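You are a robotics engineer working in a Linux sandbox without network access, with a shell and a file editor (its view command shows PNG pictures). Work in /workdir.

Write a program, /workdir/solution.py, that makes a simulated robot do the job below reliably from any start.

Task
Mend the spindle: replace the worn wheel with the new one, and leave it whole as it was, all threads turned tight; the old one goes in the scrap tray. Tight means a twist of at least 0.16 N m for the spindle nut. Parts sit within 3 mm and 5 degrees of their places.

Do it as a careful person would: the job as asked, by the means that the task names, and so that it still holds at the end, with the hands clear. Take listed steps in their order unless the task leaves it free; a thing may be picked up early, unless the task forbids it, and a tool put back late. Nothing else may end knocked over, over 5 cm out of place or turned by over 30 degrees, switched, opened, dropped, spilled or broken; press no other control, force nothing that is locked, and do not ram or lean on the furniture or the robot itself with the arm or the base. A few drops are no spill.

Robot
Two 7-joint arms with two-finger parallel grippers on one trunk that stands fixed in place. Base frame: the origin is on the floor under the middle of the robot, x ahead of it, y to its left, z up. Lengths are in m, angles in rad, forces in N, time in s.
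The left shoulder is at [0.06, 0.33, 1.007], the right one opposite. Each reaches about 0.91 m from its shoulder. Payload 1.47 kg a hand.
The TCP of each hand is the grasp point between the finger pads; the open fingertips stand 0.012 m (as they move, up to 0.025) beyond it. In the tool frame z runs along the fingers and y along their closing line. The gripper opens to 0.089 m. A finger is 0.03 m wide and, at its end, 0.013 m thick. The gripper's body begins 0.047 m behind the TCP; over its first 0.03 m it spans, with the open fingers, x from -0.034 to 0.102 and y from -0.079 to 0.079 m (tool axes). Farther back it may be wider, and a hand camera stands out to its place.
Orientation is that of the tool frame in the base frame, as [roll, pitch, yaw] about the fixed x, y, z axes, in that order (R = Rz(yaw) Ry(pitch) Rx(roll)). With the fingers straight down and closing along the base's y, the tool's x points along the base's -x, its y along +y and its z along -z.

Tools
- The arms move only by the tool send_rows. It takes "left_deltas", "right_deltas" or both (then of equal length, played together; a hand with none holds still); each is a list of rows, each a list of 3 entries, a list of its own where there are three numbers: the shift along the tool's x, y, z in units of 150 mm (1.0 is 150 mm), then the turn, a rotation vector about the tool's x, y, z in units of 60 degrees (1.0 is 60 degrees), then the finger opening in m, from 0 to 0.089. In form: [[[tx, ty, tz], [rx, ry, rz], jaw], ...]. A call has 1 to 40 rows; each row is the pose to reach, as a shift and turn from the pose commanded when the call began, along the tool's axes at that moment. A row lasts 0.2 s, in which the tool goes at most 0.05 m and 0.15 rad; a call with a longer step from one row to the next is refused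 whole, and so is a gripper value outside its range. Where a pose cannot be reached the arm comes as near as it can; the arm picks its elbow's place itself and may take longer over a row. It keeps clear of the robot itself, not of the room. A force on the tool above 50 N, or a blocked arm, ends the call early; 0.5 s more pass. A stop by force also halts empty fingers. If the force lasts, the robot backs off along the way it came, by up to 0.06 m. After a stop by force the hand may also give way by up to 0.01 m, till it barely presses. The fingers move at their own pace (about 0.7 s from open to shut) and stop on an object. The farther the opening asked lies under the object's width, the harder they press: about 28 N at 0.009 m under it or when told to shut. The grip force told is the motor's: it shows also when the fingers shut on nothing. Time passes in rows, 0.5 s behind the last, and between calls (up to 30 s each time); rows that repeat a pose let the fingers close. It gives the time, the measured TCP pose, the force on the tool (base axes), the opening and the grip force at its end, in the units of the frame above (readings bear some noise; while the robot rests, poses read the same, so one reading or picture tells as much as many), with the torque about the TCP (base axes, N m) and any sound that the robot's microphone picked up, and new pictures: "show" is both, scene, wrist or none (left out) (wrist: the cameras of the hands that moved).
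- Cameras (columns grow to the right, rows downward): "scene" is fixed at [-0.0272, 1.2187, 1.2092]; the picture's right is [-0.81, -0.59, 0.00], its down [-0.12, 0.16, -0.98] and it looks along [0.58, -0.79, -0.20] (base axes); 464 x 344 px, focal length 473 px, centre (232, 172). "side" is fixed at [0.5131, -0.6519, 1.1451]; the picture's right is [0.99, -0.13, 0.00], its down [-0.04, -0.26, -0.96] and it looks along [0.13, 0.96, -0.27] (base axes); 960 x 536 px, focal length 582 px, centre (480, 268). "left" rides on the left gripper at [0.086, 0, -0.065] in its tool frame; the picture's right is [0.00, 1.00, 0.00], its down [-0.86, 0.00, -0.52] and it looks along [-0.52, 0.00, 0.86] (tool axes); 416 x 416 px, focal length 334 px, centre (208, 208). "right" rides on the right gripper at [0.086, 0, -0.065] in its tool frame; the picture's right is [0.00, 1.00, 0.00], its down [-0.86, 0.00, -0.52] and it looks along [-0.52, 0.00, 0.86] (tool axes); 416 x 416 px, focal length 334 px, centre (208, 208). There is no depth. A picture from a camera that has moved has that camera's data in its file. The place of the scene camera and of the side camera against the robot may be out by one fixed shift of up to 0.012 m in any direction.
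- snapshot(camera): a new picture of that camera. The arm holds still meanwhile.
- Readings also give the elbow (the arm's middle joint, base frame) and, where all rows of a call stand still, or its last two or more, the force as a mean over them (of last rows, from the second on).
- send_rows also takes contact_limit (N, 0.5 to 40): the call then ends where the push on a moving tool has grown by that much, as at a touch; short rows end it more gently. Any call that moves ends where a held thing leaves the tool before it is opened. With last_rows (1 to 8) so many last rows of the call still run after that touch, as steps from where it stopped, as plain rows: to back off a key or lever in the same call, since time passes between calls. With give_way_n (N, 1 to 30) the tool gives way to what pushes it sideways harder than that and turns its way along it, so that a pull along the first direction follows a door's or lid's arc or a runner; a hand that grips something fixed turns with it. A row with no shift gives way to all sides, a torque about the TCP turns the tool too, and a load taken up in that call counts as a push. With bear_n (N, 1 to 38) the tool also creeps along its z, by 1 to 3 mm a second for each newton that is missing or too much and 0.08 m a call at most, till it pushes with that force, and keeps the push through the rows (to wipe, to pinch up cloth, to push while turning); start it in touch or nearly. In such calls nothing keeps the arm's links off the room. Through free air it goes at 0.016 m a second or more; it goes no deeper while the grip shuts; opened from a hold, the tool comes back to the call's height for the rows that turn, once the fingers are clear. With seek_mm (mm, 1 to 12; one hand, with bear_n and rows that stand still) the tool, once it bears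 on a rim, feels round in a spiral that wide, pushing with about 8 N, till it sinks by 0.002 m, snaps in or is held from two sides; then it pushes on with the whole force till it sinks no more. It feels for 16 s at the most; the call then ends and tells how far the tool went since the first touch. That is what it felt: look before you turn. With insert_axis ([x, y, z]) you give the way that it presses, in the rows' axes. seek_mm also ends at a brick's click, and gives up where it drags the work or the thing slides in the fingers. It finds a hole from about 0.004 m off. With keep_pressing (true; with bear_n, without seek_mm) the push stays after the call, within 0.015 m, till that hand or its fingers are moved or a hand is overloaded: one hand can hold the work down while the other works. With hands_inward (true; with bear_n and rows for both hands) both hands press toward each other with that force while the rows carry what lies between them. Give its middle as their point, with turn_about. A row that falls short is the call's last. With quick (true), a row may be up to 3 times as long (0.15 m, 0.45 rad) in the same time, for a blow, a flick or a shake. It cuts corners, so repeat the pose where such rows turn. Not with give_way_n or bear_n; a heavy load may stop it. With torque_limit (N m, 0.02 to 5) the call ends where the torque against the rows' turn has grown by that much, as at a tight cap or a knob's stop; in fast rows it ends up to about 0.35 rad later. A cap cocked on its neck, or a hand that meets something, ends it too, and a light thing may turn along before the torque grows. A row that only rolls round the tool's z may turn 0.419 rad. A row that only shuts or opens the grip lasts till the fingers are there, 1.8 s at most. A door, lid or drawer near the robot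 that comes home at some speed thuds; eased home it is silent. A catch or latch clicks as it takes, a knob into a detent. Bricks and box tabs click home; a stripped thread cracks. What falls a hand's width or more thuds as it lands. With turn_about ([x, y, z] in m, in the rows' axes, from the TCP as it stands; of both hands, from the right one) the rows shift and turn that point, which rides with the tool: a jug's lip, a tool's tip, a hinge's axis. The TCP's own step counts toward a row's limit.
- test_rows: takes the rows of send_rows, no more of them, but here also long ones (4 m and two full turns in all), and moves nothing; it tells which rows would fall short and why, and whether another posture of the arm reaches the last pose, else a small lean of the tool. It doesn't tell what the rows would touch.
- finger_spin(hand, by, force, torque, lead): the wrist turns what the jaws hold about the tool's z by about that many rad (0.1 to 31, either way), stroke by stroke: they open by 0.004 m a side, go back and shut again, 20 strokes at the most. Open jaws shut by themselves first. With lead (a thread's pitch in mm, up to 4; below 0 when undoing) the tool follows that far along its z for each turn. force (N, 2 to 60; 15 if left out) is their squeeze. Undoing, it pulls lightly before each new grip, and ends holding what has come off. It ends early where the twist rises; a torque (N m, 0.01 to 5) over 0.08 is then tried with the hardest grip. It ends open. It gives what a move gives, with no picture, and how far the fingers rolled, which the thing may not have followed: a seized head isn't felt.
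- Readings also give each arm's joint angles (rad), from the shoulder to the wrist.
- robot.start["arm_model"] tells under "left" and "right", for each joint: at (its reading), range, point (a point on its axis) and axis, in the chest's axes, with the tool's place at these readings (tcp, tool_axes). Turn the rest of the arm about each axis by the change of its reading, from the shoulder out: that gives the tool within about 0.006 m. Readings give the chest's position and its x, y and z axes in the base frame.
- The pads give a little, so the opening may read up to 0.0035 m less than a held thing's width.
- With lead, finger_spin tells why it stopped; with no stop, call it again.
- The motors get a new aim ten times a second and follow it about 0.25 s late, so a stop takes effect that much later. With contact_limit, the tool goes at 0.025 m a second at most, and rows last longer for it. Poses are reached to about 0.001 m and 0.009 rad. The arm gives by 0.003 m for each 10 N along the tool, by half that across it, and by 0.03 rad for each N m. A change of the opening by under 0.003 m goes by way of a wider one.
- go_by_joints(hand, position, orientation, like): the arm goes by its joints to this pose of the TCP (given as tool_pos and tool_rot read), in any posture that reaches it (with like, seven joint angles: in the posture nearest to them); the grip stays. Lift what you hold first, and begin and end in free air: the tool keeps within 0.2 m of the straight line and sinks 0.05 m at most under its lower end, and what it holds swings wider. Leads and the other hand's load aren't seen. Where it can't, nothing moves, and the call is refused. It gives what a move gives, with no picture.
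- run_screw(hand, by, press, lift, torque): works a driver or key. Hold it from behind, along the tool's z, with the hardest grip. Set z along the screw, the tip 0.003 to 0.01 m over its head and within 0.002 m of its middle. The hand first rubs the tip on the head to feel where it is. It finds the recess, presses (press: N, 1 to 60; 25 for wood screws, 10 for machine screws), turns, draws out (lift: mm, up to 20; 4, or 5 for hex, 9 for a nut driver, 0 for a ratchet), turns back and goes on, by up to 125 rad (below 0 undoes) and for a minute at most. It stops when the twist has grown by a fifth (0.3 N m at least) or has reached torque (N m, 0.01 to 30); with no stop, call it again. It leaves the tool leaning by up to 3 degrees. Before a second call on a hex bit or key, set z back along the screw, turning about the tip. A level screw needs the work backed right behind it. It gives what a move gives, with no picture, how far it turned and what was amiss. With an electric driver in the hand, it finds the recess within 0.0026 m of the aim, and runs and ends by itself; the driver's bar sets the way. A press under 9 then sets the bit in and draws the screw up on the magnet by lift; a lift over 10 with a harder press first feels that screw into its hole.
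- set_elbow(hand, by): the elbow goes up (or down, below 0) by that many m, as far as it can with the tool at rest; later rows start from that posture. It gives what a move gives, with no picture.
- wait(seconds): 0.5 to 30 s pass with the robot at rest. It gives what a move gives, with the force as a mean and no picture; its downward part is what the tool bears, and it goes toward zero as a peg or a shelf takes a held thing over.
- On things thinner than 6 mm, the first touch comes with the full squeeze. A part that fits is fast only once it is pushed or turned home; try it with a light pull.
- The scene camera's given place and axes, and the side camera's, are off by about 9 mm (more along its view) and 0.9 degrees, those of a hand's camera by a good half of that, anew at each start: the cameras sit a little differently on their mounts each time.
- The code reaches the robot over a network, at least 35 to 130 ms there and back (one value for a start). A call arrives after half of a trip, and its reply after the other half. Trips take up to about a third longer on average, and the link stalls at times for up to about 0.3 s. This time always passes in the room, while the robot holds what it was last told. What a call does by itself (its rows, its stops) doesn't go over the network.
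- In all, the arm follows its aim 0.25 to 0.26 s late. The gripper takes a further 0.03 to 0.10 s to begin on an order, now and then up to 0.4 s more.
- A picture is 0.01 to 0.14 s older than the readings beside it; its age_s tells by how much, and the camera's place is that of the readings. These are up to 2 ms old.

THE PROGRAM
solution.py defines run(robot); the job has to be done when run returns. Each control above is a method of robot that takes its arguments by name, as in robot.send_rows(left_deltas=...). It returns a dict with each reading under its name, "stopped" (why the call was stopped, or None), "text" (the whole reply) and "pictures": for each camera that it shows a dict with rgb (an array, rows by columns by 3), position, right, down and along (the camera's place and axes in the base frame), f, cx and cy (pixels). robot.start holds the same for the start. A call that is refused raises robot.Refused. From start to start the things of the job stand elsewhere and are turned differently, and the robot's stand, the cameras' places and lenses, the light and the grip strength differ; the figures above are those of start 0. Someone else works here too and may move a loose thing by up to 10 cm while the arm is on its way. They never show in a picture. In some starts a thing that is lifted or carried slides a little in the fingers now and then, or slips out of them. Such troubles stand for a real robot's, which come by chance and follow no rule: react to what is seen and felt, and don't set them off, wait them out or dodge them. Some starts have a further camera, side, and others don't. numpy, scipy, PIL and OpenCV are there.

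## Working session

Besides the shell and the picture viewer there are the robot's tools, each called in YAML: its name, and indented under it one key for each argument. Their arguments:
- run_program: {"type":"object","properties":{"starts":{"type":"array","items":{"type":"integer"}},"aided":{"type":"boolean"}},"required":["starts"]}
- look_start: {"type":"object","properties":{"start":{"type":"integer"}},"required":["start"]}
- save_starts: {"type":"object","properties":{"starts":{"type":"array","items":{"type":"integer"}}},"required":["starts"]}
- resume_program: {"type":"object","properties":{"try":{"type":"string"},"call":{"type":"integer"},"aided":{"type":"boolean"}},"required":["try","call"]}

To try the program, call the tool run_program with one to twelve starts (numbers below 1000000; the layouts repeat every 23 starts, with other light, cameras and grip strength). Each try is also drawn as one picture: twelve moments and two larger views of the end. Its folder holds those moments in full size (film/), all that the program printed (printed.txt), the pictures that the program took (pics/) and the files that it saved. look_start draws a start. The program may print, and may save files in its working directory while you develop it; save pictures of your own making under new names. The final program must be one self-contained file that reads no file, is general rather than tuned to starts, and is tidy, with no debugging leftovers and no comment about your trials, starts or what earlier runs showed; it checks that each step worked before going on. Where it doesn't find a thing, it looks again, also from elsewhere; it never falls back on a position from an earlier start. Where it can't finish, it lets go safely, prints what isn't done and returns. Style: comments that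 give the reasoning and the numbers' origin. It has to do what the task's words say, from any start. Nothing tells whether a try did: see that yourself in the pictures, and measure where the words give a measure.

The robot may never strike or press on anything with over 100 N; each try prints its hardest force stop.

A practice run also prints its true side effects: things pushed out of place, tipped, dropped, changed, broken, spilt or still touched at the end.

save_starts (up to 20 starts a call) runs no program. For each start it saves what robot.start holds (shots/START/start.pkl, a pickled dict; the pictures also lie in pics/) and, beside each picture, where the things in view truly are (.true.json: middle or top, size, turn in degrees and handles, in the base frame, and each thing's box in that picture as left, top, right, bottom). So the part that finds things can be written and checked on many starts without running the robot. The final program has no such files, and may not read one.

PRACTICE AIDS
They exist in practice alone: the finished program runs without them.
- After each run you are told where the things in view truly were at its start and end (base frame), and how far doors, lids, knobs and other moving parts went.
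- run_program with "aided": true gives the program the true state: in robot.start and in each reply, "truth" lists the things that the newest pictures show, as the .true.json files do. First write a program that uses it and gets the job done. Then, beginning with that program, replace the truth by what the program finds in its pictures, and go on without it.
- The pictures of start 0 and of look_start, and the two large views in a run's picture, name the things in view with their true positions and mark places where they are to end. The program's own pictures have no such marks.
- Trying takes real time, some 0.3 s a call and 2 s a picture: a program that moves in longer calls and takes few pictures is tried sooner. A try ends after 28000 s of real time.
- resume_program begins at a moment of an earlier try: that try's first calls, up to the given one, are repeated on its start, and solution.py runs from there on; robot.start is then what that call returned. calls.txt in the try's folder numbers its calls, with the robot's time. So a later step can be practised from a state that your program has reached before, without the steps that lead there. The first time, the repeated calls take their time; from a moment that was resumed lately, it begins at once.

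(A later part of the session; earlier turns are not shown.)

```bash
cd /workdir && wc -l src/*.py dev/*.py dev/*.sh && cat src/a_head.py src/b_things.py
```

```text
    96 src/a_head.py
   122 src/b_things.py
   266 src/c_vision.py
    96 src/d_arm.py
   598 src/e_job.py
    35 dev/ba0.py
    56 dev/base.py
    93 dev/dbg.py
    22 dev/e1.py
    25 dev/e10.py
    23 dev/e2.py
    31 dev/e3.py
    45 dev/e4.py
    29 dev/e5.py
    25 dev/e6.py
    13 dev/e7.py
    22 dev/e8.py
    36 dev/e9.py
     9 dev/ed.py
    41 dev/fit_hood.py
    47 dev/fit_hood2.py
    54 dev/fit_hood3.py
    48 dev/fit_hood4.py
    24 dev/kin.py
  1178 dev/m.py
    59 dev/off.py
    15 dev/sheet.py
    19 dev/stats.py
    13 dev/t1.py
    70 dev/vis.py
    43 dev/x_drop.py
     4 dev/build.sh
     1 dev/last.sh
     2 dev/lg.sh
  3260 total
"""Replace the worn wheel on the spindle by the new one.

The arm nearer to the spindle does the whole job.  It first looks at the dust
hood from all round, which gives both the spindle's place and the true seat of
its own camera, and maps the bench.  Hood, nut and clamp flange then go to free
spots on the bench and the worn wheel into the scrap tray; the new wheel,
flange, nut and hood go on in the reverse order.  Every part is found anew just
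before it is gripped, measured in the fingers before it is put anywhere, and
looked at again once it is let go, so a part that was moved, has slid or has
fallen is simply taken up again from where it is.

Lengths are in m and angles in rad.  A frame is a 4 x 4 matrix in the base
frame unless said otherwise; a body is the corner points of a convex solid.
"""
import itertools
import math
from collections import namedtuple

import cv2
import numpy as np
from scipy.spatial.transform import Rotation

inv = np.linalg.inv


class Trouble(Exception):
    """A step did not work; it may be tried again."""


class BadGrip(Trouble):
    """The part has to be set down and gripped anew."""


class GiveUp(Exception):
    """The job cannot be finished."""


# ---------------------------------------------------------------- frames and bodies

def pose(place=(0, 0, 0), turn=(0, 0, 0)):
    frame = np.eye(4)
    frame[:3, :3] = Rotation.from_rotvec(turn).as_matrix()
    frame[:3, 3] = place
    return frame


def upright(place, yaw):
    return pose(place, (0, 0, yaw))


def at(frame, points):
    return np.asarray(points) @ frame[:3, :3].T + frame[:3, 3]


def placed(frame, bodies):
    return [at(frame, body) for body in bodies]


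def raised(frame, by):
    return pose((0, 0, by)) @ frame


def heading(frame):
    return np.arctan2(frame[..., 1, 0], frame[..., 0, 0])


def tilt(frame):
    return math.acos(np.clip(frame[2, 2], -1, 1))


def wrap(angle):
    return (angle + math.pi) % math.tau - math.pi


def apart(one, other):
    """Level distance between the origins of two frames."""
    return math.hypot(*(one[:2, 3] - other[:2, 3]))


def ring(radius, z, x=0.0, y=0.0):
    angle = np.linspace(0, math.tau, 32, endpoint=False)
    return np.c_[x + radius * np.cos(angle), y + radius * np.sin(angle), np.full(32, z)]


def drum(radius, low, high, x=0.0, y=0.0):
    return np.vstack([ring(radius, low, x, y), ring(radius, high, x, y)])


def box(xs, ys, zs, corner=0.0):
    """A box, its upright edges rounded with the radius corner."""
    arc = ring(corner, 0.0)[:, :2] if corner else np.zeros((1, 2))
    plan = np.vstack([arc + (x, y) for x in (xs[0] + corner, xs[1] - corner)
                      for y in (ys[0] + corner, ys[1] - corner)])
    return np.vstack([np.c_[plan, np.full(len(plan), z)] for z in zs])


# ---------------------------------------------------------------- the things of the job
# Sizes are the parts' own, measured with the hand camera and the fingers.

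# An outline that shows in a picture: the bodies' silhouette, where the channel
# (see View) drops from inside to outside, but for what the cover hides.
Contour = namedtuple('Contour', 'bodies channel cover', defaults=[()])

# The spindle's frame lies on the shaft's axis at bench level, x toward the column.
SHAFT_TIP = 0.155
BASE_PLATE = box((-0.060, 0.075), (-0.075, 0.075), (0.0, 0.008), 0.002)
MOTOR = box((-0.037, 0.037), (-0.037, 0.037), (0.008, 0.070))
COLUMN = box((0.045, 0.061), (-0.050, 0.050), (0.008, 0.151), 0.002)
SANDING_DRUM = drum(0.025, 0.070, 0.103)
SHAFT = drum(0.005, 0.103, SHAFT_TIP)
SPINDLE = [BASE_PLATE, MOTOR, COLUMN, SANDING_DRUM, SHAFT]


class Thing:
    """A loose thing.  Its origin is the middle of the foot of the round piece that is gripped."""

    def __init__(self, name, colour, bodies, contours, width=0.0, tips=0.0, seat=None, rest=np.eye(4), yaws=(0.0,)):
        self.name, self.colour, self.bodies, self.contours = name, colour, bodies, contours
        self.width = width      # between the fingers
        self.tips = tips        # height of the fingertips over the origin in a grip
        self.seat = seat        # its place, in the spindle's frame
        self.rest = rest        # how it lies on a level surface
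        self.yaws = yaws        # the headings that look different
        corners = at(rest, np.vstack(bodies))
        self.height = corners[:, 2].max()
        self.middle = np.r_[(corners.min(0) + corners.max(0))[:2] / 2, 0.0]
        self.radius = np.linalg.norm((corners - self.middle)[:, :2], axis=1).max()


def bore(radius, top):
    """The dark of a bore begins under its 1.5 mm chamfer."""
    return Contour([ring(radius, top - 0.0015)], 'dark')


def wheel(name, colour, channel):
    # The bristles thin out in their last millimetre and are 1 mm lower than the hub on either side.
    contours = [Contour([drum(0.028, 0.002, 0.014)], channel), Contour([ring(0.016, 0.016)], 'rgb'),
                bore(0.0053, 0.016)]
    return Thing(name, colour, [drum(0.029, 0.0, 0.016)], contours, 0.058, 0.002, pose((0, 0, 0.115)))


WORN_WHEEL = wheel('worn wheel', 'brown', 'rgb')
NEW_WHEEL = wheel('new wheel', 'yellow', 'yellow')
FLANGE = Thing('clamp flange', 'steel', [drum(0.019, 0.0, 0.010)],
               [Contour([ring(0.019, 0.0097)], 'rgb'), bore(0.0053, 0.010)],
               0.038, 0.002, pose((0, 0, 0.131)))
NUT = Thing('spindle nut', 'black', [drum(0.016, 0.0, 0.020)],
            [Contour([drum(0.016, 0.006, 0.0195)], 'rgb'), bore(0.0058, 0.0205)],
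            0.032, 0.005, pose((0, 0, 0.142)))
PITCH = 0.00125
NUT_LOOSE = 0.007       # the nut drops onto its thread this far over its seat

# The hood is gripped by its hose port.  On the bench it lies on its pins and its front edge.
HOOD_PORT = drum(0.014, 0.0, 0.0243)
HOOD_PLATE = np.vstack([drum(0.036, -0.0047, -0.0003, -0.036), box((0.0, 0.014), (-0.036, 0.036), (-0.0047, -0.0003))])
HOOD_BLOCK = box((0.009, 0.025), (-0.050, 0.050), (-0.0205, -0.0003), 0.002)
HOOD_PINS = [drum(0.003, -0.0295, -0.0205, 0.017, y) for y in (-0.039, 0.039)]
HOOD = Thing('dust hood', 'yellow', [HOOD_PLATE, HOOD_BLOCK, HOOD_PORT] + HOOD_PINS,
             [Contour([HOOD_PLATE, HOOD_BLOCK], 'yellow', [HOOD_PORT]), Contour([HOOD_PORT], 'dark')],
             0.028, 0.003, pose((0.036, 0, 0.1715)), pose((0, 0, 0.0245), (0, -0.28, 0)),
             np.arange(24) * math.tau / 24)

TRAY_FLOOR = 0.004
TRAY_HULL = box((-0.065, 0.065), (-0.065, 0.065), (0.0, 0.030), 0.010)
TRAY_WALLS = [at(upright((0, 0, 0), k * math.pi / 2), box((0.060, 0.065), (-0.065, 0.065), (0.0, 0.030)))
              for k in range(4)]
TRAY = Thing('scrap tray', 'red', [TRAY_HULL], [Contour([TRAY_HULL], 'red')], yaws=np.arange(8) * math.pi / 16)


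# ---------------------------------------------------------------- the hand
# Sizes are from the robot's description and from pictures of one hand by the other.

OPEN = 0.089
PAD = 0.015             # half the width of a finger
WRIST = 0.055           # radius of the wrist joint's housing
WIDE = 0.030            # the fingers come down this much wider than a part,
SPARE = 0.012           # and open by this much to let it go
CAMERA = pose((0.086, 0, -0.065)) @ pose(turn=(0, -math.asin(0.5166), 0)) @ pose(turn=(0, 0, math.pi / 2))
HAND_BODY = [((-0.035, 0.035), (-0.080, 0.080), (-0.165, -0.047)),      # housing and outer links
             ((0.035, 0.107), (-0.016, 0.016), (-0.125, -0.055)),       # camera on its stalk
             ((-0.056, -0.035), (-0.020, 0.020), (-0.118, -0.078)),     # box on the back
             ((-0.038, 0.038), (-0.038, 0.038), (-0.290, -0.165))]      # wrist


def fingertip(width):
    """How far the tips stand beyond the TCP: each finger swings on a 55 mm link, from 12 mm when open to 25 mm."""
    return math.sqrt(0.055 ** 2 - (0.0355 - (0.0886 - width) / 2) ** 2) - 0.030


def finger_spans(opening, tip):
    """Both fingers as boxes in the tool frame: 13 mm thick for the last 40 mm, 30 mm at the knuckle."""
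    return [((-PAD, PAD), sorted((side * opening / 2, side * (opening / 2 + thick))), zs)
            for side in (-1, 1) for thick, zs in ((0.013, (tip - 0.04, tip)), (0.030, (-0.047, tip - 0.04)))]


def hand_points(width, spare):
    """Points under 1 cm apart all through the hand, its fingers open by spare more than width and as long as when shut."""
    points = []
    for spans in HAND_BODY + finger_spans(width + spare, fingertip(width)):
        axes = [np.linspace(low, high, 2 + int((high - low) / 0.01)) for low, high in spans]
        points.append(np.stack(np.meshgrid(*axes), -1).reshape(-1, 3))
    x, y, z = np.vstack(points).T
    # The full width is that of the 18 mm thin outer links; from them the body tapers to the housing's 106 mm.
    half = 0.080 - 0.4 * np.maximum(0, -0.072 - z) - np.maximum(0, np.abs(x) - 0.009)
    return np.c_[x, np.sign(y) * np.minimum(np.abs(y), np.maximum(half, 0.053 + (z > -0.047))), z]


def hand_down(yaw, lean=0.0):
    """Fingers down, the camera on the side yaw; lean swings the wrist away from that side."""
    return upright((0, 0, 0), yaw) @ pose(turn=(0, -lean, 0)) @ np.diag([1.0, -1.0, -1.0, 1.0])


def grip_on(part, yaw, lean):
    """The tool's pose in the part's frame.  A leaning pad holds with its lower corner, which stays over the part's foot."""
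    corner = np.interp(lean, (0, math.pi / 4, math.pi / 2), (-PAD, -0.001, 0.009))
    return upright((0, 0, part.tips), yaw) @ pose((corner, 0, 0)) @ hand_down(0, lean) @ pose((PAD, 0, -fingertip(part.width)))
```

```bash
cd /workdir && cat src/c_vision.py
```

```text
# ---------------------------------------------------------------- seeing

# Maps of the room from above have 3 mm cells and cover all that either arm reaches.
CELL = 0.003
CORNER = np.array([0.0, -1.0])
GRID = CORNER + CELL * np.stack(np.meshgrid(np.arange(400), np.arange(667), indexing='ij'), -1)

EDGE_NOISE = 2.0        # px; more than a single edge's error, as neighbours err alike
FITS = 0.6              # the share of a thing's contours that must lie on edges


def paint(shape, polygons):
    mask = np.zeros(shape, np.uint8)
    for polygon in polygons:
        hull = cv2.convexHull(np.clip(polygon, -1e4, 1e4).astype(np.float32))
        cv2.fillConvexPoly(mask, np.round(hull * 16).astype(np.int32), 1, shift=4)
    return mask


def disc(radius):
    return cv2.getStructuringElement(cv2.MORPH_ELLIPSE, (2 * round(radius) + 1,) * 2)


def footprint(bodies):
    """The map's cells that lie under these bodies."""
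    return paint(GRID.shape[:2], [((body[:, :2] - CORNER) / CELL)[:, ::-1] for body in bodies]) > 0


def distance_from(mask):
    return CELL * cv2.distanceTransform(np.uint8(~mask), cv2.DIST_L2, 5)


def cells(points):
    index = np.round((points[..., :2] - CORNER) / CELL).astype(int)
    return tuple(np.moveaxis(np.clip(index, 0, np.array(GRID.shape[:2]) - 1), -1, 0))


def sample(image, pixels):
    return cv2.remap(image, pixels.astype(np.float32), None, cv2.INTER_LINEAR, borderMode=cv2.BORDER_REPLICATE)


class View:
    """One picture and where it was taken from."""

    def __init__(self, picture, tool=None, mount=None, width=OPEN):
        self.rgb = np.asarray(picture['rgb'], np.float32)
        self.shape = self.rgb.shape[:2]
        self.focal = picture['f']
        self.centre = np.array([picture['cx'], picture['cy']]) - 0.5
        self.tool, self.width = tool, width
        self.camera = self.stated(picture) if tool is None else tool @ mount
        red, green, blue = np.moveaxis(self.rgb, 2, 0)
        self.channels = {'rgb': self.rgb, 'dark': -self.rgb.max(2), 'red': red - green,
                         'yellow': (red + green) / 2 - blue}
        # The least step that counts as an edge: four times the grain, and more where bright surfaces are mottled.
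        self.edge_step = 4 + 0.06 * cv2.GaussianBlur(self.rgb.max(2), (0, 0), 3)

    @staticmethod
    def stated(picture):
        axes = np.array([picture['right'], picture['down'], picture['along']]).T
        return pose(picture['position'], Rotation.from_matrix(axes).as_rotvec())

    def colour(self, name):
        """Where the picture has this colour.  Ratios are used, since light and colour cast differ."""
        red, green, blue = np.moveaxis(cv2.GaussianBlur(self.rgb, (0, 0), 0.8) + 4, 2, 0)
        bright = np.maximum(np.maximum(red, green), blue)
        bench = (green * green > 1.13 * red * blue) & (green > red) & (green > 0.95 * blue)
        yellow = np.minimum(red, green) - blue > 0.25 * bright
        level = np.median(bright[bench]) if bench.any() else bright.mean()
        return {'bench': bench & (bright > 0.45 * level),
                'yellow': yellow,
                'red': (green < 0.55 * red) & ~yellow,
                'blue': (blue > 1.25 * green) & (blue > 1.5 * red),
                'brown': (green > 0.5 * red) & (green < 0.85 * red) & (bright < 1.2 * level),
                'black': (bright < 0.7 * level) & ~bench,
                'steel': (bright > 0.6 * level) & (np.minimum(green, blue) > 0.6 * bright) & ~bench}[name]

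    def project(self, points, camera=None):
        camera = self.camera if camera is None else camera
        seen = (points - camera[:3, 3]) @ camera[:3, :3]
        return self.centre + self.focal * seen[..., :2] / np.maximum(seen[..., 2:], 0.005)

    def mask(self, bodies, grow=0):
        return cv2.dilate(paint(self.shape, [self.project(body) for body in bodies]), disc(grow)) > 0

    def hidden(self, bodies=()):
        """What the fingers and these bodies hide, with 3 px to spare."""
        fingers = [box(*spans) for spans in finger_spans(self.width, fingertip(self.width))]
        return self.mask(placed(self.tool, fingers) + list(bodies), 3)

    def lookup(self, mask, points):
        """The mask's value where these points show; nothing outside the picture."""
        column, row = np.moveaxis(np.round(self.project(points)).astype(int), -1, 0)
        inside = (row >= 0) & (row < self.shape[0]) & (column >= 0) & (column < self.shape[1])
        return inside * mask[np.where(inside, row, 0), np.where(inside, column, 0)]

    def plan(self, mask, z):
        """The mask laid onto the map at height z."""
        return self.lookup(mask, np.dstack([GRID, np.full(GRID.shape[:2], z)]))


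def trace(view, contour, frame, hidden):
    """Points every 3 px along what shows of a contour (in the thing's frame), and their outward normals in the picture."""
    bodies = placed(frame, contour.bodies)
    points, normals = [np.zeros((0, 3))], [np.zeros((0, 2))]
    for body, corners in zip(contour.bodies, map(view.project, bodies)):
        hull = cv2.convexHull(corners.astype(np.float32), returnPoints=False)[:, 0]
        first, second = hull, np.roll(hull, -1)
        side = corners[second] - corners[first]
        length = np.maximum(np.linalg.norm(side, axis=1), 1e-6)
        ends = np.cumsum(length)
        along = np.arange(0, min(ends[-1], 4000), min(3, ends[-1] / 16))
        k = np.searchsorted(ends, along)
        share = 1 - (ends[k] - along) / length[k]
        points.append(body[first[k]] + share[:, None] * (body[second[k]] - body[first[k]]))
        normals.append(side[k][:, ::-1] * (1, -1) / length[k, None])
    points, normals = np.vstack(points), np.vstack(normals)
    shown = ~hidden & ~view.mask(placed(frame, contour.cover), 3)
    shown[:4] = shown[-4:] = shown[:, :4] = shown[:, -4:] = False
    keep = view.lookup(shown, at(frame, points))
    beyond = view.project(at(frame, points)) + 2.5 * normals
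    keep &= sample(view.mask(bodies).astype(np.float32), beyond[None])[0] < 0.5
    return points[keep], normals[keep]


def edge_strength(image, pixels, normals):
    drop = sample(image, pixels - normals) - sample(image, pixels + normals)
    return drop if drop.ndim == 2 else np.abs(drop).max(2)


def find_edges(view, channel, pixels, normals, reach):
    """The strongest edge within reach px of each pixel along its normal, nearer ones preferred."""
    image = view.channels[channel]
    offsets = np.arange(-reach - 0.5, reach + 0.51, 0.5)
    across = normals[:, None]
    line = pixels[:, None] + offsets[None, :, None] * across
    strength = sum(edge_strength(image, line + side * across[..., ::-1] * (1, -1), across) for side in (-1, 0, 1)) / 3
    best = 1 + np.argmax((strength * (1 - 0.4 * (offsets / (reach + 1)) ** 2))[:, 1:-1], 1)
    before, peak, after = (strength[np.arange(len(best)), best + k] for k in (-1, 0, 1))
    offset = offsets[best] + 0.5 * np.clip((before - after) / np.minimum(2 * (before - 2 * peak + after), -1e-6), -1, 1)
    return pixels + offset[:, None] * normals, peak > sample(view.edge_step, pixels[None])[0]


def best_shift(view, traces, frame, reach):
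    """The shift in the picture, up to reach px, that puts the most contour onto edges."""
    steps = np.arange(-reach, reach + 0.1, 1.5)
    shifts = np.stack(np.meshgrid(steps, steps), -1).reshape(1, -1, 2)
    score = np.zeros(shifts.shape[1])
    for contour, points, normals in traces:
        pixels = view.project(at(frame, points))[:, None] + shifts
        strength = edge_strength(view.channels[contour.channel], pixels, 1.5 * normals[:, None])
        score += np.clip(strength / sample(view.edge_step, pixels), 0, 3).sum(0) / math.sqrt(len(points))
    return shifts[0, score.argmax()]


def match(view, contours, frame, hidden, reach, search=0):
    """Contour points, their normals, the edges found for them, and how many points were tried."""
    traces = [(contour, *trace(view, contour, frame, hidden)) for contour in contours]
    traces = [entry for entry in traces if len(entry[1])]
    shift = best_shift(view, traces, frame, search) if search and traces else 0
    rows = [np.zeros((0, 7))]
    for contour, points, normals in traces:
        found, good = find_edges(view, contour.channel, view.project(at(frame, points)) + shift, normals, reach)
        rows.append(np.c_[points, normals, found][good])
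    rows = np.vstack(rows)
    return rows[:, :3], rows[:, 3:5], rows[:, 5:], sum(len(entry[1]) for entry in traces)


def solve(misfit, guess, spread, scale):
    """Gauss-Newton steps; misfits far over scale px count little, and spread holds each unknown near zero."""
    stiffness = np.asarray(spread, float) ** -2
    for step in range(5):
        errors = misfit(guess)
        slopes = np.stack([(misfit(guess + 1e-6 * unit) - errors) / 1e-6 for unit in np.eye(len(guess))], 1)
        weights = (1 / (1 + (errors / scale) ** 2) if step else np.ones(len(errors))) / EDGE_NOISE ** 2
        guess = guess - np.linalg.solve(slopes.T @ (weights[:, None] * slopes) + np.diag(stiffness),
                                        slopes.T @ (weights * errors) + stiffness * guess)
    return guess


def fit(view, contours, start, spread, hidden, search=10):
    """The frame near start that lays the contours onto the picture's edges, and the share that then lies on one."""
    change = np.zeros(6)
    for reach in (5, 3, 2, 2):
        points, normals, found, tried = match(view, contours, start @ pose(change[:3], change[3:]), hidden, reach, search)
        if len(points) < 12:
            return start, 0.0

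        def misfit(x):
            return ((view.project(at(start @ pose(x[:3], x[3:]), points)) - found) * normals).sum(1)

        change, search = solve(misfit, change, spread, reach / 3), 0
    # A contour may be off by a pixel, and by the 0.3 mm that the models leave out of the parts' shapes.
    allowed = 1 + 0.0003 * view.focal / np.linalg.norm((start - view.camera)[:3, 3])
    return start @ pose(change[:3], change[3:]), np.sum(np.abs(misfit(change)) < allowed) / tried


def candidates(view, thing, ground, hidden, allowed):
    """Frames, best first, at which a patch of the thing's colour has its size and shape on a surface at height ground."""
    colour = view.plan(view.colour(thing.colour) & ~hidden, ground + 0.75 * thing.height).astype(np.float32)
    half = round(thing.radius / CELL) + 6
    scores = []
    for yaw in thing.yaws:
        bodies = placed(upright((0, 0, 0), yaw) @ pose(-thing.middle) @ thing.rest, thing.bodies)
        inside = paint((2 * half + 1,) * 2, [body[:, 1::-1] / CELL + half for body in bodies])
        around = cv2.dilate(inside, disc(5)) - cv2.dilate(inside, disc(1))
        scores.append(cv2.filter2D(colour, -1, inside / inside.sum() - around / around.sum()))
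    score = np.max(scores, 0) * allowed
    for _ in range(3):
        cell = np.unravel_index(score.argmax(), score.shape)
        if score[cell] < 0.35:
            return
        yaw = thing.yaws[np.argmax([layer[cell] for layer in scores])]
        yield upright((*GRID[cell], ground), yaw) @ pose(-thing.middle) @ thing.rest
        score[np.linalg.norm(GRID - GRID[cell], axis=2) < thing.radius] = 0


def sight_hood(views):
    """Points, best first, that at least two pictures show as yellow with the motor's blue 0.135 m beneath."""
    room = np.mgrid[0.3:1.0:0.012, -0.9:0.9:0.012, 0.6:1.2:0.012].reshape(3, -1).T
    score, votes = np.zeros(len(room)), np.zeros(len(room))
    for view in views:
        # Blurred by what the cameras' stated places may be off, some 6 px.
        yellow, blue = (cv2.GaussianBlur(view.colour(name).astype(np.float32), (0, 0), 6) for name in ('yellow', 'blue'))
        hood = view.lookup(yellow, room)
        score += np.sqrt(hood * view.lookup(blue, room - (0, 0, 0.135)))
        votes += hood > 0.05
    score *= votes >= 2
    for _ in range(3):
        best = score.argmax()
        if score[best] > 0.1:
            yield room[best]
        score[np.linalg.norm(room - room[best], axis=1) < 0.15] = 0


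def calibrate(views, spindle):
    """The spindle's frame and the camera's seat on the hand that fit all these views of the hood at once."""
    hood = placed(HOOD.seat, HOOD.bodies)
    contours = [Contour(placed(HOOD.seat, c.bodies), c.channel, placed(HOOD.seat, c.cover)) for c in HOOD.contours]
    contours.append(Contour([BASE_PLATE], 'dark', hood + SPINDLE[1:] + placed(WORN_WHEEL.seat, WORN_WHEEL.bodies)))
    # The spindle stands level; the camera is off by several mm and about half a degree.
    spread = (0.03, 0.03, 0.03, 1e-4, 1e-4, 0.2) + (0.008,) * 3 + (0.012,) * 3
    change = np.zeros(12)

    def frames(x):
        return spindle @ pose(x[:3], x[3:6]), CAMERA @ pose(x[6:9], x[9:])

    for reach, search in ((8, 50), (6, 20), (4, 0), (3, 0), (3, 0)):
        frame, mount = frames(change)
        matches = []
        for view in views:
            view.camera = view.tool @ mount
            matches.append(match(view, contours[:2] if search else contours, frame, view.hidden(), reach, search))

        def misfit(x):
            frame, mount = frames(x)
            return np.concatenate([((view.project(at(frame, points), view.tool @ mount) - found) * normals).sum(1)
                                   for view, (points, normals, found, _) in zip(views, matches)])

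        change = solve(misfit, change, spread, reach / 2)
    frame, mount = frames(change)
    for view in views:
        view.camera = view.tool @ mount
    return frame, mount, np.sum(np.abs(misfit(change)) < 2) / max(1, sum(entry[3] for entry in matches))
```

```bash
cd /workdir && cat src/d_arm.py
```

```text
# ---------------------------------------------------------------- moving

class Arm:
    """One arm.  Its readings are no better than its aim (0.6 mm), so it goes by the aim and sets it anew after a stop."""

    def __init__(self, robot, hand):
        self.robot, self.hand, self.reply = robot, hand, robot.start
        self.aim = self.felt()
        self.jaw = OPEN
        self.mount = CAMERA
        model = robot.start['arm_model'][hand]
        shoulder, elbow, wrist = np.array(model['point'])[[1, 3, 5]]
        self.shoulder = robot.start['chest position'] + shoulder @ np.array(robot.start['chest axes'])
        self.span = np.linalg.norm(elbow - shoulder) + np.linalg.norm(wrist - elbow)
        offset = np.array(model['tool_axes']) @ (wrist - model['tcp'])
        self.wrist_back, self.wrist_aside = -offset[2], math.hypot(*offset[:2])
        self.sense = np.sign(model['axis'][0][2])       # the arms count their upright joints opposite ways

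    def bearing(self, point):
        return np.arctan2(point[..., 1] - self.shoulder[1], point[..., 0] - self.shoulder[0])

    def wrist(self, tools):
        """Where the wrist joint is with the tool at these poses: off the tool's axis, toward the shoulder."""
        axis = tools[..., :3, 2]
        point = tools[..., :3, 3] - self.wrist_back * axis
        aside = np.cross(axis, np.cross(self.shoulder - point, axis))
        return point + self.wrist_aside * aside / np.linalg.norm(aside, axis=-1, keepdims=True)

    def slack(self, tools):
        """How much farther the arm could stretch at these poses.  The last joint ends 0.09 short of half a turn."""
        twisted = np.abs(wrap(heading(tools) - self.bearing(tools[..., :3, 3]))) > 2.7
        return self.span - np.linalg.norm(self.wrist(tools) - self.shoulder, axis=-1) - twisted

    def elbow_up(self, tool):
        """Joint angles near the posture that has the tool at this pose with the elbow on top."""
        bearing = self.bearing(tool[:3, 3])
        return [self.sense * bearing, 0.3, 0.0, 1.6, 0.0, 0.9, self.sense * wrap(bearing - heading(tool))]

    def reading(self, name):
        return self.reply[f'{self.hand}_{name}']

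    def felt(self):
        return pose(self.reading('tool_pos'), Rotation.from_euler('xyz', self.reading('tool_rot')).as_rotvec())

    def says(self, words):
        return words in self.reply['text']

    def move(self, goal=None, jaw=None, step=0.035, rest=0, **options):
        """Straight to the goal; tells whether the call was stopped."""
        goal = self.aim if goal is None else goal
        self.jaw = self.jaw if jaw is None else min(jaw, OPEN)
        way = inv(self.aim) @ goal
        shift, turn = way[:3, 3], Rotation.from_matrix(way[:3, :3]).as_rotvec()
        count = min(40 - rest, max(1, math.ceil(np.linalg.norm(shift) / step), math.ceil(np.linalg.norm(turn) / 0.12)))
        rows = [[(shift * k / count / 0.15).tolist(), (turn * k / count / (math.pi / 3)).tolist(), self.jaw]
                for k in range(1, count + 1)]
        self.reply = self.robot.send_rows(**{f'{self.hand}_deltas': rows + rows[-1:] * rest}, **options)
        stopped = bool(self.reply['stopped'])
        self.aim = self.felt() if stopped or 'bear_n' in options or self.says('out of reach') else goal
        return stopped

    def touch(self, goal):
        """Slowly toward the goal till something is felt; 3 N is three times the force reading's noise."""
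        return self.move(goal, step=0.005, contact_limit=3)

    def bear(self, force, **options):
        """Press straight down."""
        self.move(rest=2, bear_n=force, insert_axis=(-self.aim[2, :3]).tolist(), **options)

    def settle(self, goal, like=None):
        """By the joints to the goal, which makes the aim exact again.  Only in free air."""
        try:
            self.reply = self.robot.go_by_joints(
                hand=self.hand, position=goal[:3, 3].tolist(),
                orientation=Rotation.from_matrix(goal[:3, :3]).as_euler('xyz').tolist(),
                like=[float(angle) for angle in (self.reading('joint angles') if like is None else like)])
            self.aim = self.felt() if self.reply['stopped'] else goal
        except self.robot.Refused:
            self.move(goal)

    def spin(self, turns, torque):
        self.reply = self.robot.finger_spin(hand=self.hand, by=turns * math.tau, torque=torque,
                                            lead=math.copysign(1000 * PITCH, turns))
        self.aim = self.felt()

    def look(self):
        """A picture taken at rest.  Aim, reading and the picture's own data err apart, so their mean is used."""
        self.reply = self.robot.wait(seconds=0.5)
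        picture = self.robot.snapshot(camera=self.hand)['pictures'][self.hand]
        frames = np.array([self.aim, self.felt(), View.stated(picture) @ inv(CAMERA)])
        if np.linalg.norm(frames[0, :3, 3] - frames[1, :3, 3]) > 0.004:
            frames = frames[1:]
        tool = pose(frames[:, :3, 3].mean(0), Rotation.from_matrix(frames[:, :3, :3]).mean().as_rotvec())
        return View(picture, tool, self.mount, self.reading('width'))
```

```bash
cd /workdir && sed -n 1,300p src/e_job.py
```

```text
# ---------------------------------------------------------------- the job

HIGH = 0.245            # TCP over the bench: the fingers, or a carried hood's pins, clear the spindle by 3 cm
LOW = 0.21              # the same while the hood lies on the bench
NADIR = 0.54            # the lean at which the hand camera looks straight down
TIGHT = 0.28            # N m; well over the 0.16 that is asked
TRIES = 6
LEANS = np.radians(np.arange(0, 51, 5))     # of the hand; leaning back lengthens its reach

# How far a fit may be expected to take a thing (x, y, z, then turns about them, in its own frame).
ON_GROUND = (0.02, 0.02, 0.001, 0.02, 0.02, 0.3)
IN_FINGERS = (0.005, 0.001, 0.005, 0.02, 0.15, 0.02)
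ON_SPINDLE = (0.001, 0.001, 0.01, 0.03, 0.03, 0.03)


class Job:
    def __init__(self, robot):
        self.robot = robot
        self.arm = None
        self.spindle = None
        self.frames = {}            # where each thing that is not in the hand was last seen
        self.held = None            # the part in the hand,
        self.in_hand = None         # and its frame in the tool's
        self.table = None           # map: the bench top
        self.bench = None           # map: where it is bare
        self.clutter = None         # map: the height of things that are no part of the job

    # ------------------------------------------------------------ what is where

    @property
    def level(self):
        return self.spindle[2, 3]

    def seat(self, part):
        return self.spindle @ part.seat

    def site(self, part):
        frame = self.frames[part]
        if part is not TRAY and apart(frame, self.seat(part)) < 0.02 and frame[2, 3] > self.level + 0.1:
            return 'spindle'
        if TRAY in self.frames and np.abs(at(inv(self.frames[TRAY]), frame[:3, 3])[:2]).max() < 0.05:
            return 'tray'
        return 'bench'

    def target(self, part, site):
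        """The frame that a part is to have at a site; on the bench any will do."""
        if site == 'tray':
            return upright(self.frames[TRAY][:3, 3] + (0, 0, TRAY_FLOOR), 0)
        return self.seat(part) if site == 'spindle' else None

    def bodies(self, but=None):
        """All that is known to stand about, save one thing."""
        found = placed(self.spindle, SPINDLE)
        for thing, frame in self.frames.items():
            if thing is not but:
                found += placed(frame, TRAY_WALLS if thing is TRAY else thing.bodies)
        return found

    def load(self, view):
        return placed(view.tool @ self.in_hand, self.held.bodies) if self.held else []

    def heights(self, but=None):
        heights = self.clutter.copy()
        for body in self.bodies(but):
            heights = np.maximum(heights, footprint([body]) * np.float32(body[:, 2].max()))
        return heights

    # ------------------------------------------------------------ getting about

    def over(self, tools, part=None):
        """These poses lifted to the height at which the hand travels."""
        height = LOW if part is not HOOD and HOOD in self.frames and self.site(HOOD) != 'spindle' else HIGH
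        tools = tools.copy()
        tools[..., 2, 3] = np.maximum(tools[..., 2, 3], self.level + height)
        return tools

    def check_hold(self):
        """The pads may read up to 3.5 mm under the part's width."""
        if self.held and abs(self.arm.reading('width') - self.held.width + 0.001) > 0.004:
            part, self.held = self.held, None
            raise Trouble(f'the {part.name} is not in the fingers')

    def go(self, goal, **options):
        stopped = self.arm.move(goal, **options)
        self.check_hold()
        if stopped:
            raise Trouble(f"a move was stopped: {self.arm.reply['stopped']}")

    def travel(self, goal):
        """Straight up, across above everything, straight down."""
        arm = self.arm
        if np.linalg.norm(self.over(arm.aim) - arm.aim) > 0.001:
            self.go(self.over(arm.aim))
        top = self.over(goal)
        yaws = [wrap(heading(frame) - arm.bearing(frame[:3, 3])) for frame in (arm.aim, top)]
        if abs(yaws[0] - yaws[1]) > 2.6:
            # The short way round would run the last joint into its end.
            self.go(pose(arm.aim[:3, 3]) @ hand_down(arm.bearing(arm.aim[:3, 3]), 0.3))
        self.go(top)
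        arm.settle(top)
        self.check_hold()
        if top[2, 3] > goal[2, 3]:
            self.go(goal)

    def usable(self, part, options, points, reserve=0.003):
        """Of (cost, tool pose, part's frame) options those in reach that keep the hand clear, the best first."""
        costs, tools, frames = map(np.array, zip(*options))
        heights = self.heights(part)
        slack = np.minimum(self.arm.slack(tools), self.arm.slack(self.over(tools, part)))
        wrists = self.arm.wrist(tools)
        possible = (slack > reserve) & (wrists[:, 2] - WRIST > cv2.dilate(heights, disc(WRIST / CELL))[cells(wrists)])
        # A nearly straight arm moves slowly and coarsely, so 15 mm of slack are preferred.
        costs = costs + 60 * np.maximum(0.0, 0.015 - slack)
        surcharges = {0.012: 0.0, 0.009: 0.3, 0.006: 1.0}      # for less room around the hand
        grown = {room: cv2.dilate(heights, disc(room / CELL)) for room in surcharges}
        # The fingers need no room in height: they come down by touch, just over what the part lies on.
        body = points[:, 2] <= -0.047
        for _, room, k in sorted((costs[k] + surcharges[room], room, k) for k in np.flatnonzero(possible) for room in grown):
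            hand = at(tools[k], points)
            if possible[k] and np.all(hand[:, 2] > grown[room][cells(hand)] + room * body):
                possible[k] = False
                yield tools[k], frames[k]

    def turns(self, frame):
        """The frame turned about the vertical to every 4 degrees, each with a cost that favours the spindle's heading."""
        for yaw in np.radians(np.arange(-176, 181, 4)):
            turn = heading(self.spindle) + yaw - heading(frame)
            yield 0.4 * abs(yaw), upright(frame[:3, 3], turn) @ pose(-frame[:3, 3]) @ frame

    def plan_release(self, part, in_hand, target, reserve=0.0):
        """The tool's pose that has the part at the target and the part's frame there, or None."""
        keyed = part is HOOD and target[2, 3] > self.level + 0.1
        turns = [(0.0, target)] if keyed else self.turns(target)
        options = [(cost, frame @ inv(in_hand), frame) for cost, frame in turns]
        return next(self.usable(part, options, hand_points(part.width, SPARE), reserve), None)

    def plan_grip(self, part, target):
        """The tool's pose and the part's frame in it, or None; if it can be, a grip that also serves at the target."""
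        frame = self.frames[part]
        if part is HOOD:
            # Pressed home, the hood swings in the fingers unless they shut well across the line of its pins.
            options = [(4 * max(0.0, 1.0 - abs(yaw)) + 0.3 * abs(yaw) + 2 * lean, frame @ grip_on(part, yaw, lean), frame)
                       for yaw in np.arange(-11, 13) * math.pi / 12 for lean in LEANS]
        else:
            grips = {lean: grip_on(part, 0, lean) for lean in LEANS}
            options = [(cost + 2 * lean, turned @ grip, turned)
                       for cost, turned in self.turns(frame) for lean, grip in grips.items()]
        tried = []
        for tool, frame in self.usable(part, options, hand_points(part.width, WIDE)):
            in_hand = inv(tool) @ frame
            if not any(np.allclose(in_hand, other) for _, other in tried):
                if target is None or self.plan_release(part, in_hand, target, 0.012):
                    return tool, in_hand
                tried.append((tool, in_hand))
        return tried[0] if tried else None

    def plan_draw(self, part):
        """Tool poses that have one fingertip on a part, and that draw it up to 6 cm into the open and nearer the arm."""
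        place = self.frames[part][:3, 3]
        heights = self.heights(part)
        room = distance_from(heights > place[2] + 0.003) - part.radius
        score = (np.minimum(distance_from(heights > self.level + 0.06), 0.14) + np.minimum(distance_from(self.table == 0), 0.08)
                 - np.maximum(0, np.linalg.norm(GRID - self.arm.shoulder[:2], axis=2) - 0.65))
        ways = [ring(0.06, 0.0)[k] * np.linspace(0, 1, 7)[:, None] for k in range(32)]
        ways = [way for way in ways if room[cells(place + way[1:])].min() > min(0.005, room[cells(place)])]
        pads = {(lean, side): hand_down(0, lean) @ pose((PAD * (lean > 0), side * (OPEN / 2 + 0.004), -fingertip(OPEN)))
                for lean in LEANS for side in (-1, 1)}
        options = [(cost + 2 * lean, turned @ pad, turned)
                   for cost, turned in self.turns(upright(place + (0, 0, part.height), 0)) for (lean, _), pad in pads.items()]
        hand = hand_points(OPEN, 0.0)
        for way in sorted(ways, key=lambda way: -score[cells(place + way[-1])])[:4]:
            for tool, _ in itertools.islice(self.usable(part, options, hand), 30):
                path = [(0.0, pose(shift) @ tool, tool) for shift in way]
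                if len(list(self.usable(part, path, hand))) == len(path):
                    return tool, path[-1][1]
        raise Trouble(f'there is no clear way for the hand to the {part.name}')

    # ------------------------------------------------------------ finding the spindle, mapping the bench

    def aimed(self, point, distance, yaw, lean):
        """The tool pointing at a point, leaning toward the shoulder; yaw is counted from the arm's own direction."""
        return upright(point, self.arm.bearing(point)) @ pose(turn=(0, -lean, 0)) @ hand_down(yaw) @ pose((0, 0, -distance))

    def take_arm(self, point):
        """The nearer arm goes over this point with its elbow up; the other makes room."""
        arms = sorted((Arm(self.robot, hand) for hand in ('left', 'right')),
                      key=lambda arm: np.linalg.norm(arm.shoulder - point))
        self.arm, idle = arms
        x, y, _ = idle.shoulder
        idle.move(pose((x + 0.3 - idle.aim[0, 3], 1.3 * y - idle.aim[1, 3], 0)) @ idle.aim)

    def find_spindle(self):
        views = [View(picture) for picture in self.robot.start['pictures'].values()]
        for point in sight_hood(views):
            if self.arm is None:
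                self.take_arm(point)
            # From 0.2 m off the hand is safe even if the point is several cm wrong.
            for yaw in (-1.2, 0.0, 1.2):
                goal = self.aimed(point, 0.2, yaw, 0.45)
                if self.arm.slack(goal) < 0.01:
                    continue
                self.arm.settle(goal, self.arm.elbow_up(goal))
                view = self.arm.look()
                near = np.linalg.norm(GRID - point[:2], axis=2) < 0.2
                for frame in candidates(view, HOOD, point[2] - 0.75 * HOOD.height, view.hidden(), near):
                    frame = pose((0, 0, point[2] - frame[2, 3])) @ frame @ pose(turn=(0, 0.28, 0))
                    share = 0.0
                    for search in (20, 6, 0):
                        frame, share = fit(view, HOOD.contours, frame, (0.03, 0.03, 0.03, 0.002, 0.002, 0.3), view.hidden(), search)
                    if share > FITS:
                        self.spindle = upright(frame[:3, 3], heading(frame)) @ inv(HOOD.seat)
                        return view
        raise GiveUp('the spindle was not found')

    def facing(self, point, offset):
        """The tool's pose that has the camera at this offset from a point and looking at it."""
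        along = -np.asarray(offset) / np.linalg.norm(offset)
        right = np.cross(along, (point - self.arm.shoulder) * (1, 1, 0))
        right /= np.linalg.norm(right)
        camera = pose(point + offset)
        camera[:3, :3] = np.array([right, np.cross(along, right), along]).T
        return camera @ inv(CAMERA)

    def around(self, point):
        """Poses from which the camera sees a point from three or four sides, some 25 degrees off the vertical."""
        for yaw in self.arm.bearing(point) + np.radians([90, 180, 270, 0]):
            offset = (0.15 * math.cos(yaw), 0.15 * math.sin(yaw), self.level + 0.35 - point[2])
            tool = self.over(self.facing(point, offset))
            if self.arm.slack(tool) > 0.005:
                yield tool

    def stations(self):
        """Poses from which the camera looks straight down on the bench from 0.45 m, overlapping by more than half."""
        for y in (0.3, 0.1, -0.1, -0.3):
            tool = self.spindle @ pose((-0.06, y, 0.35)) @ hand_down(0, NADIR)
            if self.arm.slack(tool) > 0.01:
                yield tool

    def survey(self):
        views = [self.find_spindle()]
        hood = at(self.spindle, (0.0, 0.0, 0.17))
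        # Views from all round part the camera's level offset from the spindle's place; leaning ones, its height.
        for distance, yaw, lean in ((0.09, -2.3, 0.1), (0.14, -1.1, 0.3), (0.08, 0.0, 0.1), (0.08, 0.0, 0.6),
                                    (0.09, 1.1, 0.1), (0.14, 2.3, 0.3), (0.10, 1.3, 0.5)):
            self.go(self.aimed(hood, distance, yaw, lean))
            views.append(self.arm.look())
        for tool in self.stations():
            self.go(tool)
            views.append(self.arm.look())
        self.spindle, self.arm.mount, share = calibrate(views, self.spindle)
        if share < FITS:
            raise GiveUp('the spindle does not look as it should')
        self.frames = {part: self.seat(part) for part in (HOOD, NUT, FLANGE, WORN_WHEEL)}
        self.bench = np.any([view.plan(view.colour('bench'), self.level) for view in views], 0)
        for thing in (TRAY, NEW_WHEEL):
            if not any(self.spot(view, thing) for view in views[::-1]):
                raise GiveUp(f'the {thing.name} was not found')
        self.map_clutter(views)

    def map_clutter(self, views):
        """Whatever else stands on the bench: a point is empty if some picture shows the bench through it."""
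        bench = cv2.morphologyEx(self.bench.astype(np.uint8), cv2.MORPH_OPEN, disc(2))
        known = cv2.dilate(footprint(self.bodies() + placed(self.frames[TRAY], TRAY.bodies)).astype(np.uint8), disc(4))
        # Stains are closed over.
        self.bench = cv2.morphologyEx(bench | known, cv2.MORPH_CLOSE, disc(5)) > 0
        self.table = paint(bench.shape, [np.argwhere(self.bench)[:, ::-1]])
        solid = cv2.erode(self.table, disc(5)) > self.bench
        through = [view.colour('bench') for view in views]
        self.clutter = np.full(bench.shape, self.level, np.float32)
        for height in (0.015, 0.03, 0.05, 0.075, 0.1, 0.15, 0.2):
            self.clutter[solid] = self.level + height
            points = np.c_[GRID[solid], np.full(solid.sum(), self.level + height)]
            solid[solid] = ~np.any([view.lookup(mask, points) for view, mask in zip(views, through)], 0)

    # ------------------------------------------------------------ finding a thing

    def ground(self, point):
        """The height of what a part that lies at this point rests on."""
        if footprint(placed(self.spindle, [BASE_PLATE]))[cells(point)]:
            return self.level + BASE_PLATE[:, 2].max()
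        if TRAY in self.frames and footprint(placed(self.frames[TRAY], TRAY.bodies))[cells(point)]:
            return self.level + TRAY_FLOOR
        return self.level

    def spot(self, view, thing, near=None):
        """Find a thing that lies on the bench or in the tray in this picture."""
        others = [body for other, frame in self.frames.items() if other not in (thing, TRAY)
                  for body in placed(frame, other.bodies)]
        hidden = view.hidden(placed(self.spindle, SPINDLE[1:]) + others + self.load(view))
        plate = view.mask(placed(self.spindle, [BASE_PLATE]), 2)
        # Printed pictures and things on the floor have no bench next to them.
        beside = view.plan(view.colour('bench') | view.colour('red') | plate, self.level).astype(np.float32)
        allowed = cv2.blur(beside, (2 * round(thing.radius / CELL) + 9,) * 2) > 0.25
        allowed &= np.linalg.norm(GRID - self.spindle[:2, 3], axis=2) < 0.55
        for frame in candidates(view, thing, self.level, hidden | (plate if thing is NUT else False), allowed):
            if thing is not TRAY:
                frame = raised(frame, self.ground(frame[:3, 3]) - self.level)
            frame, share = fit(view, thing.contours, frame, ON_GROUND, hidden)
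            if share > FITS:
                self.frames[thing] = frame
```

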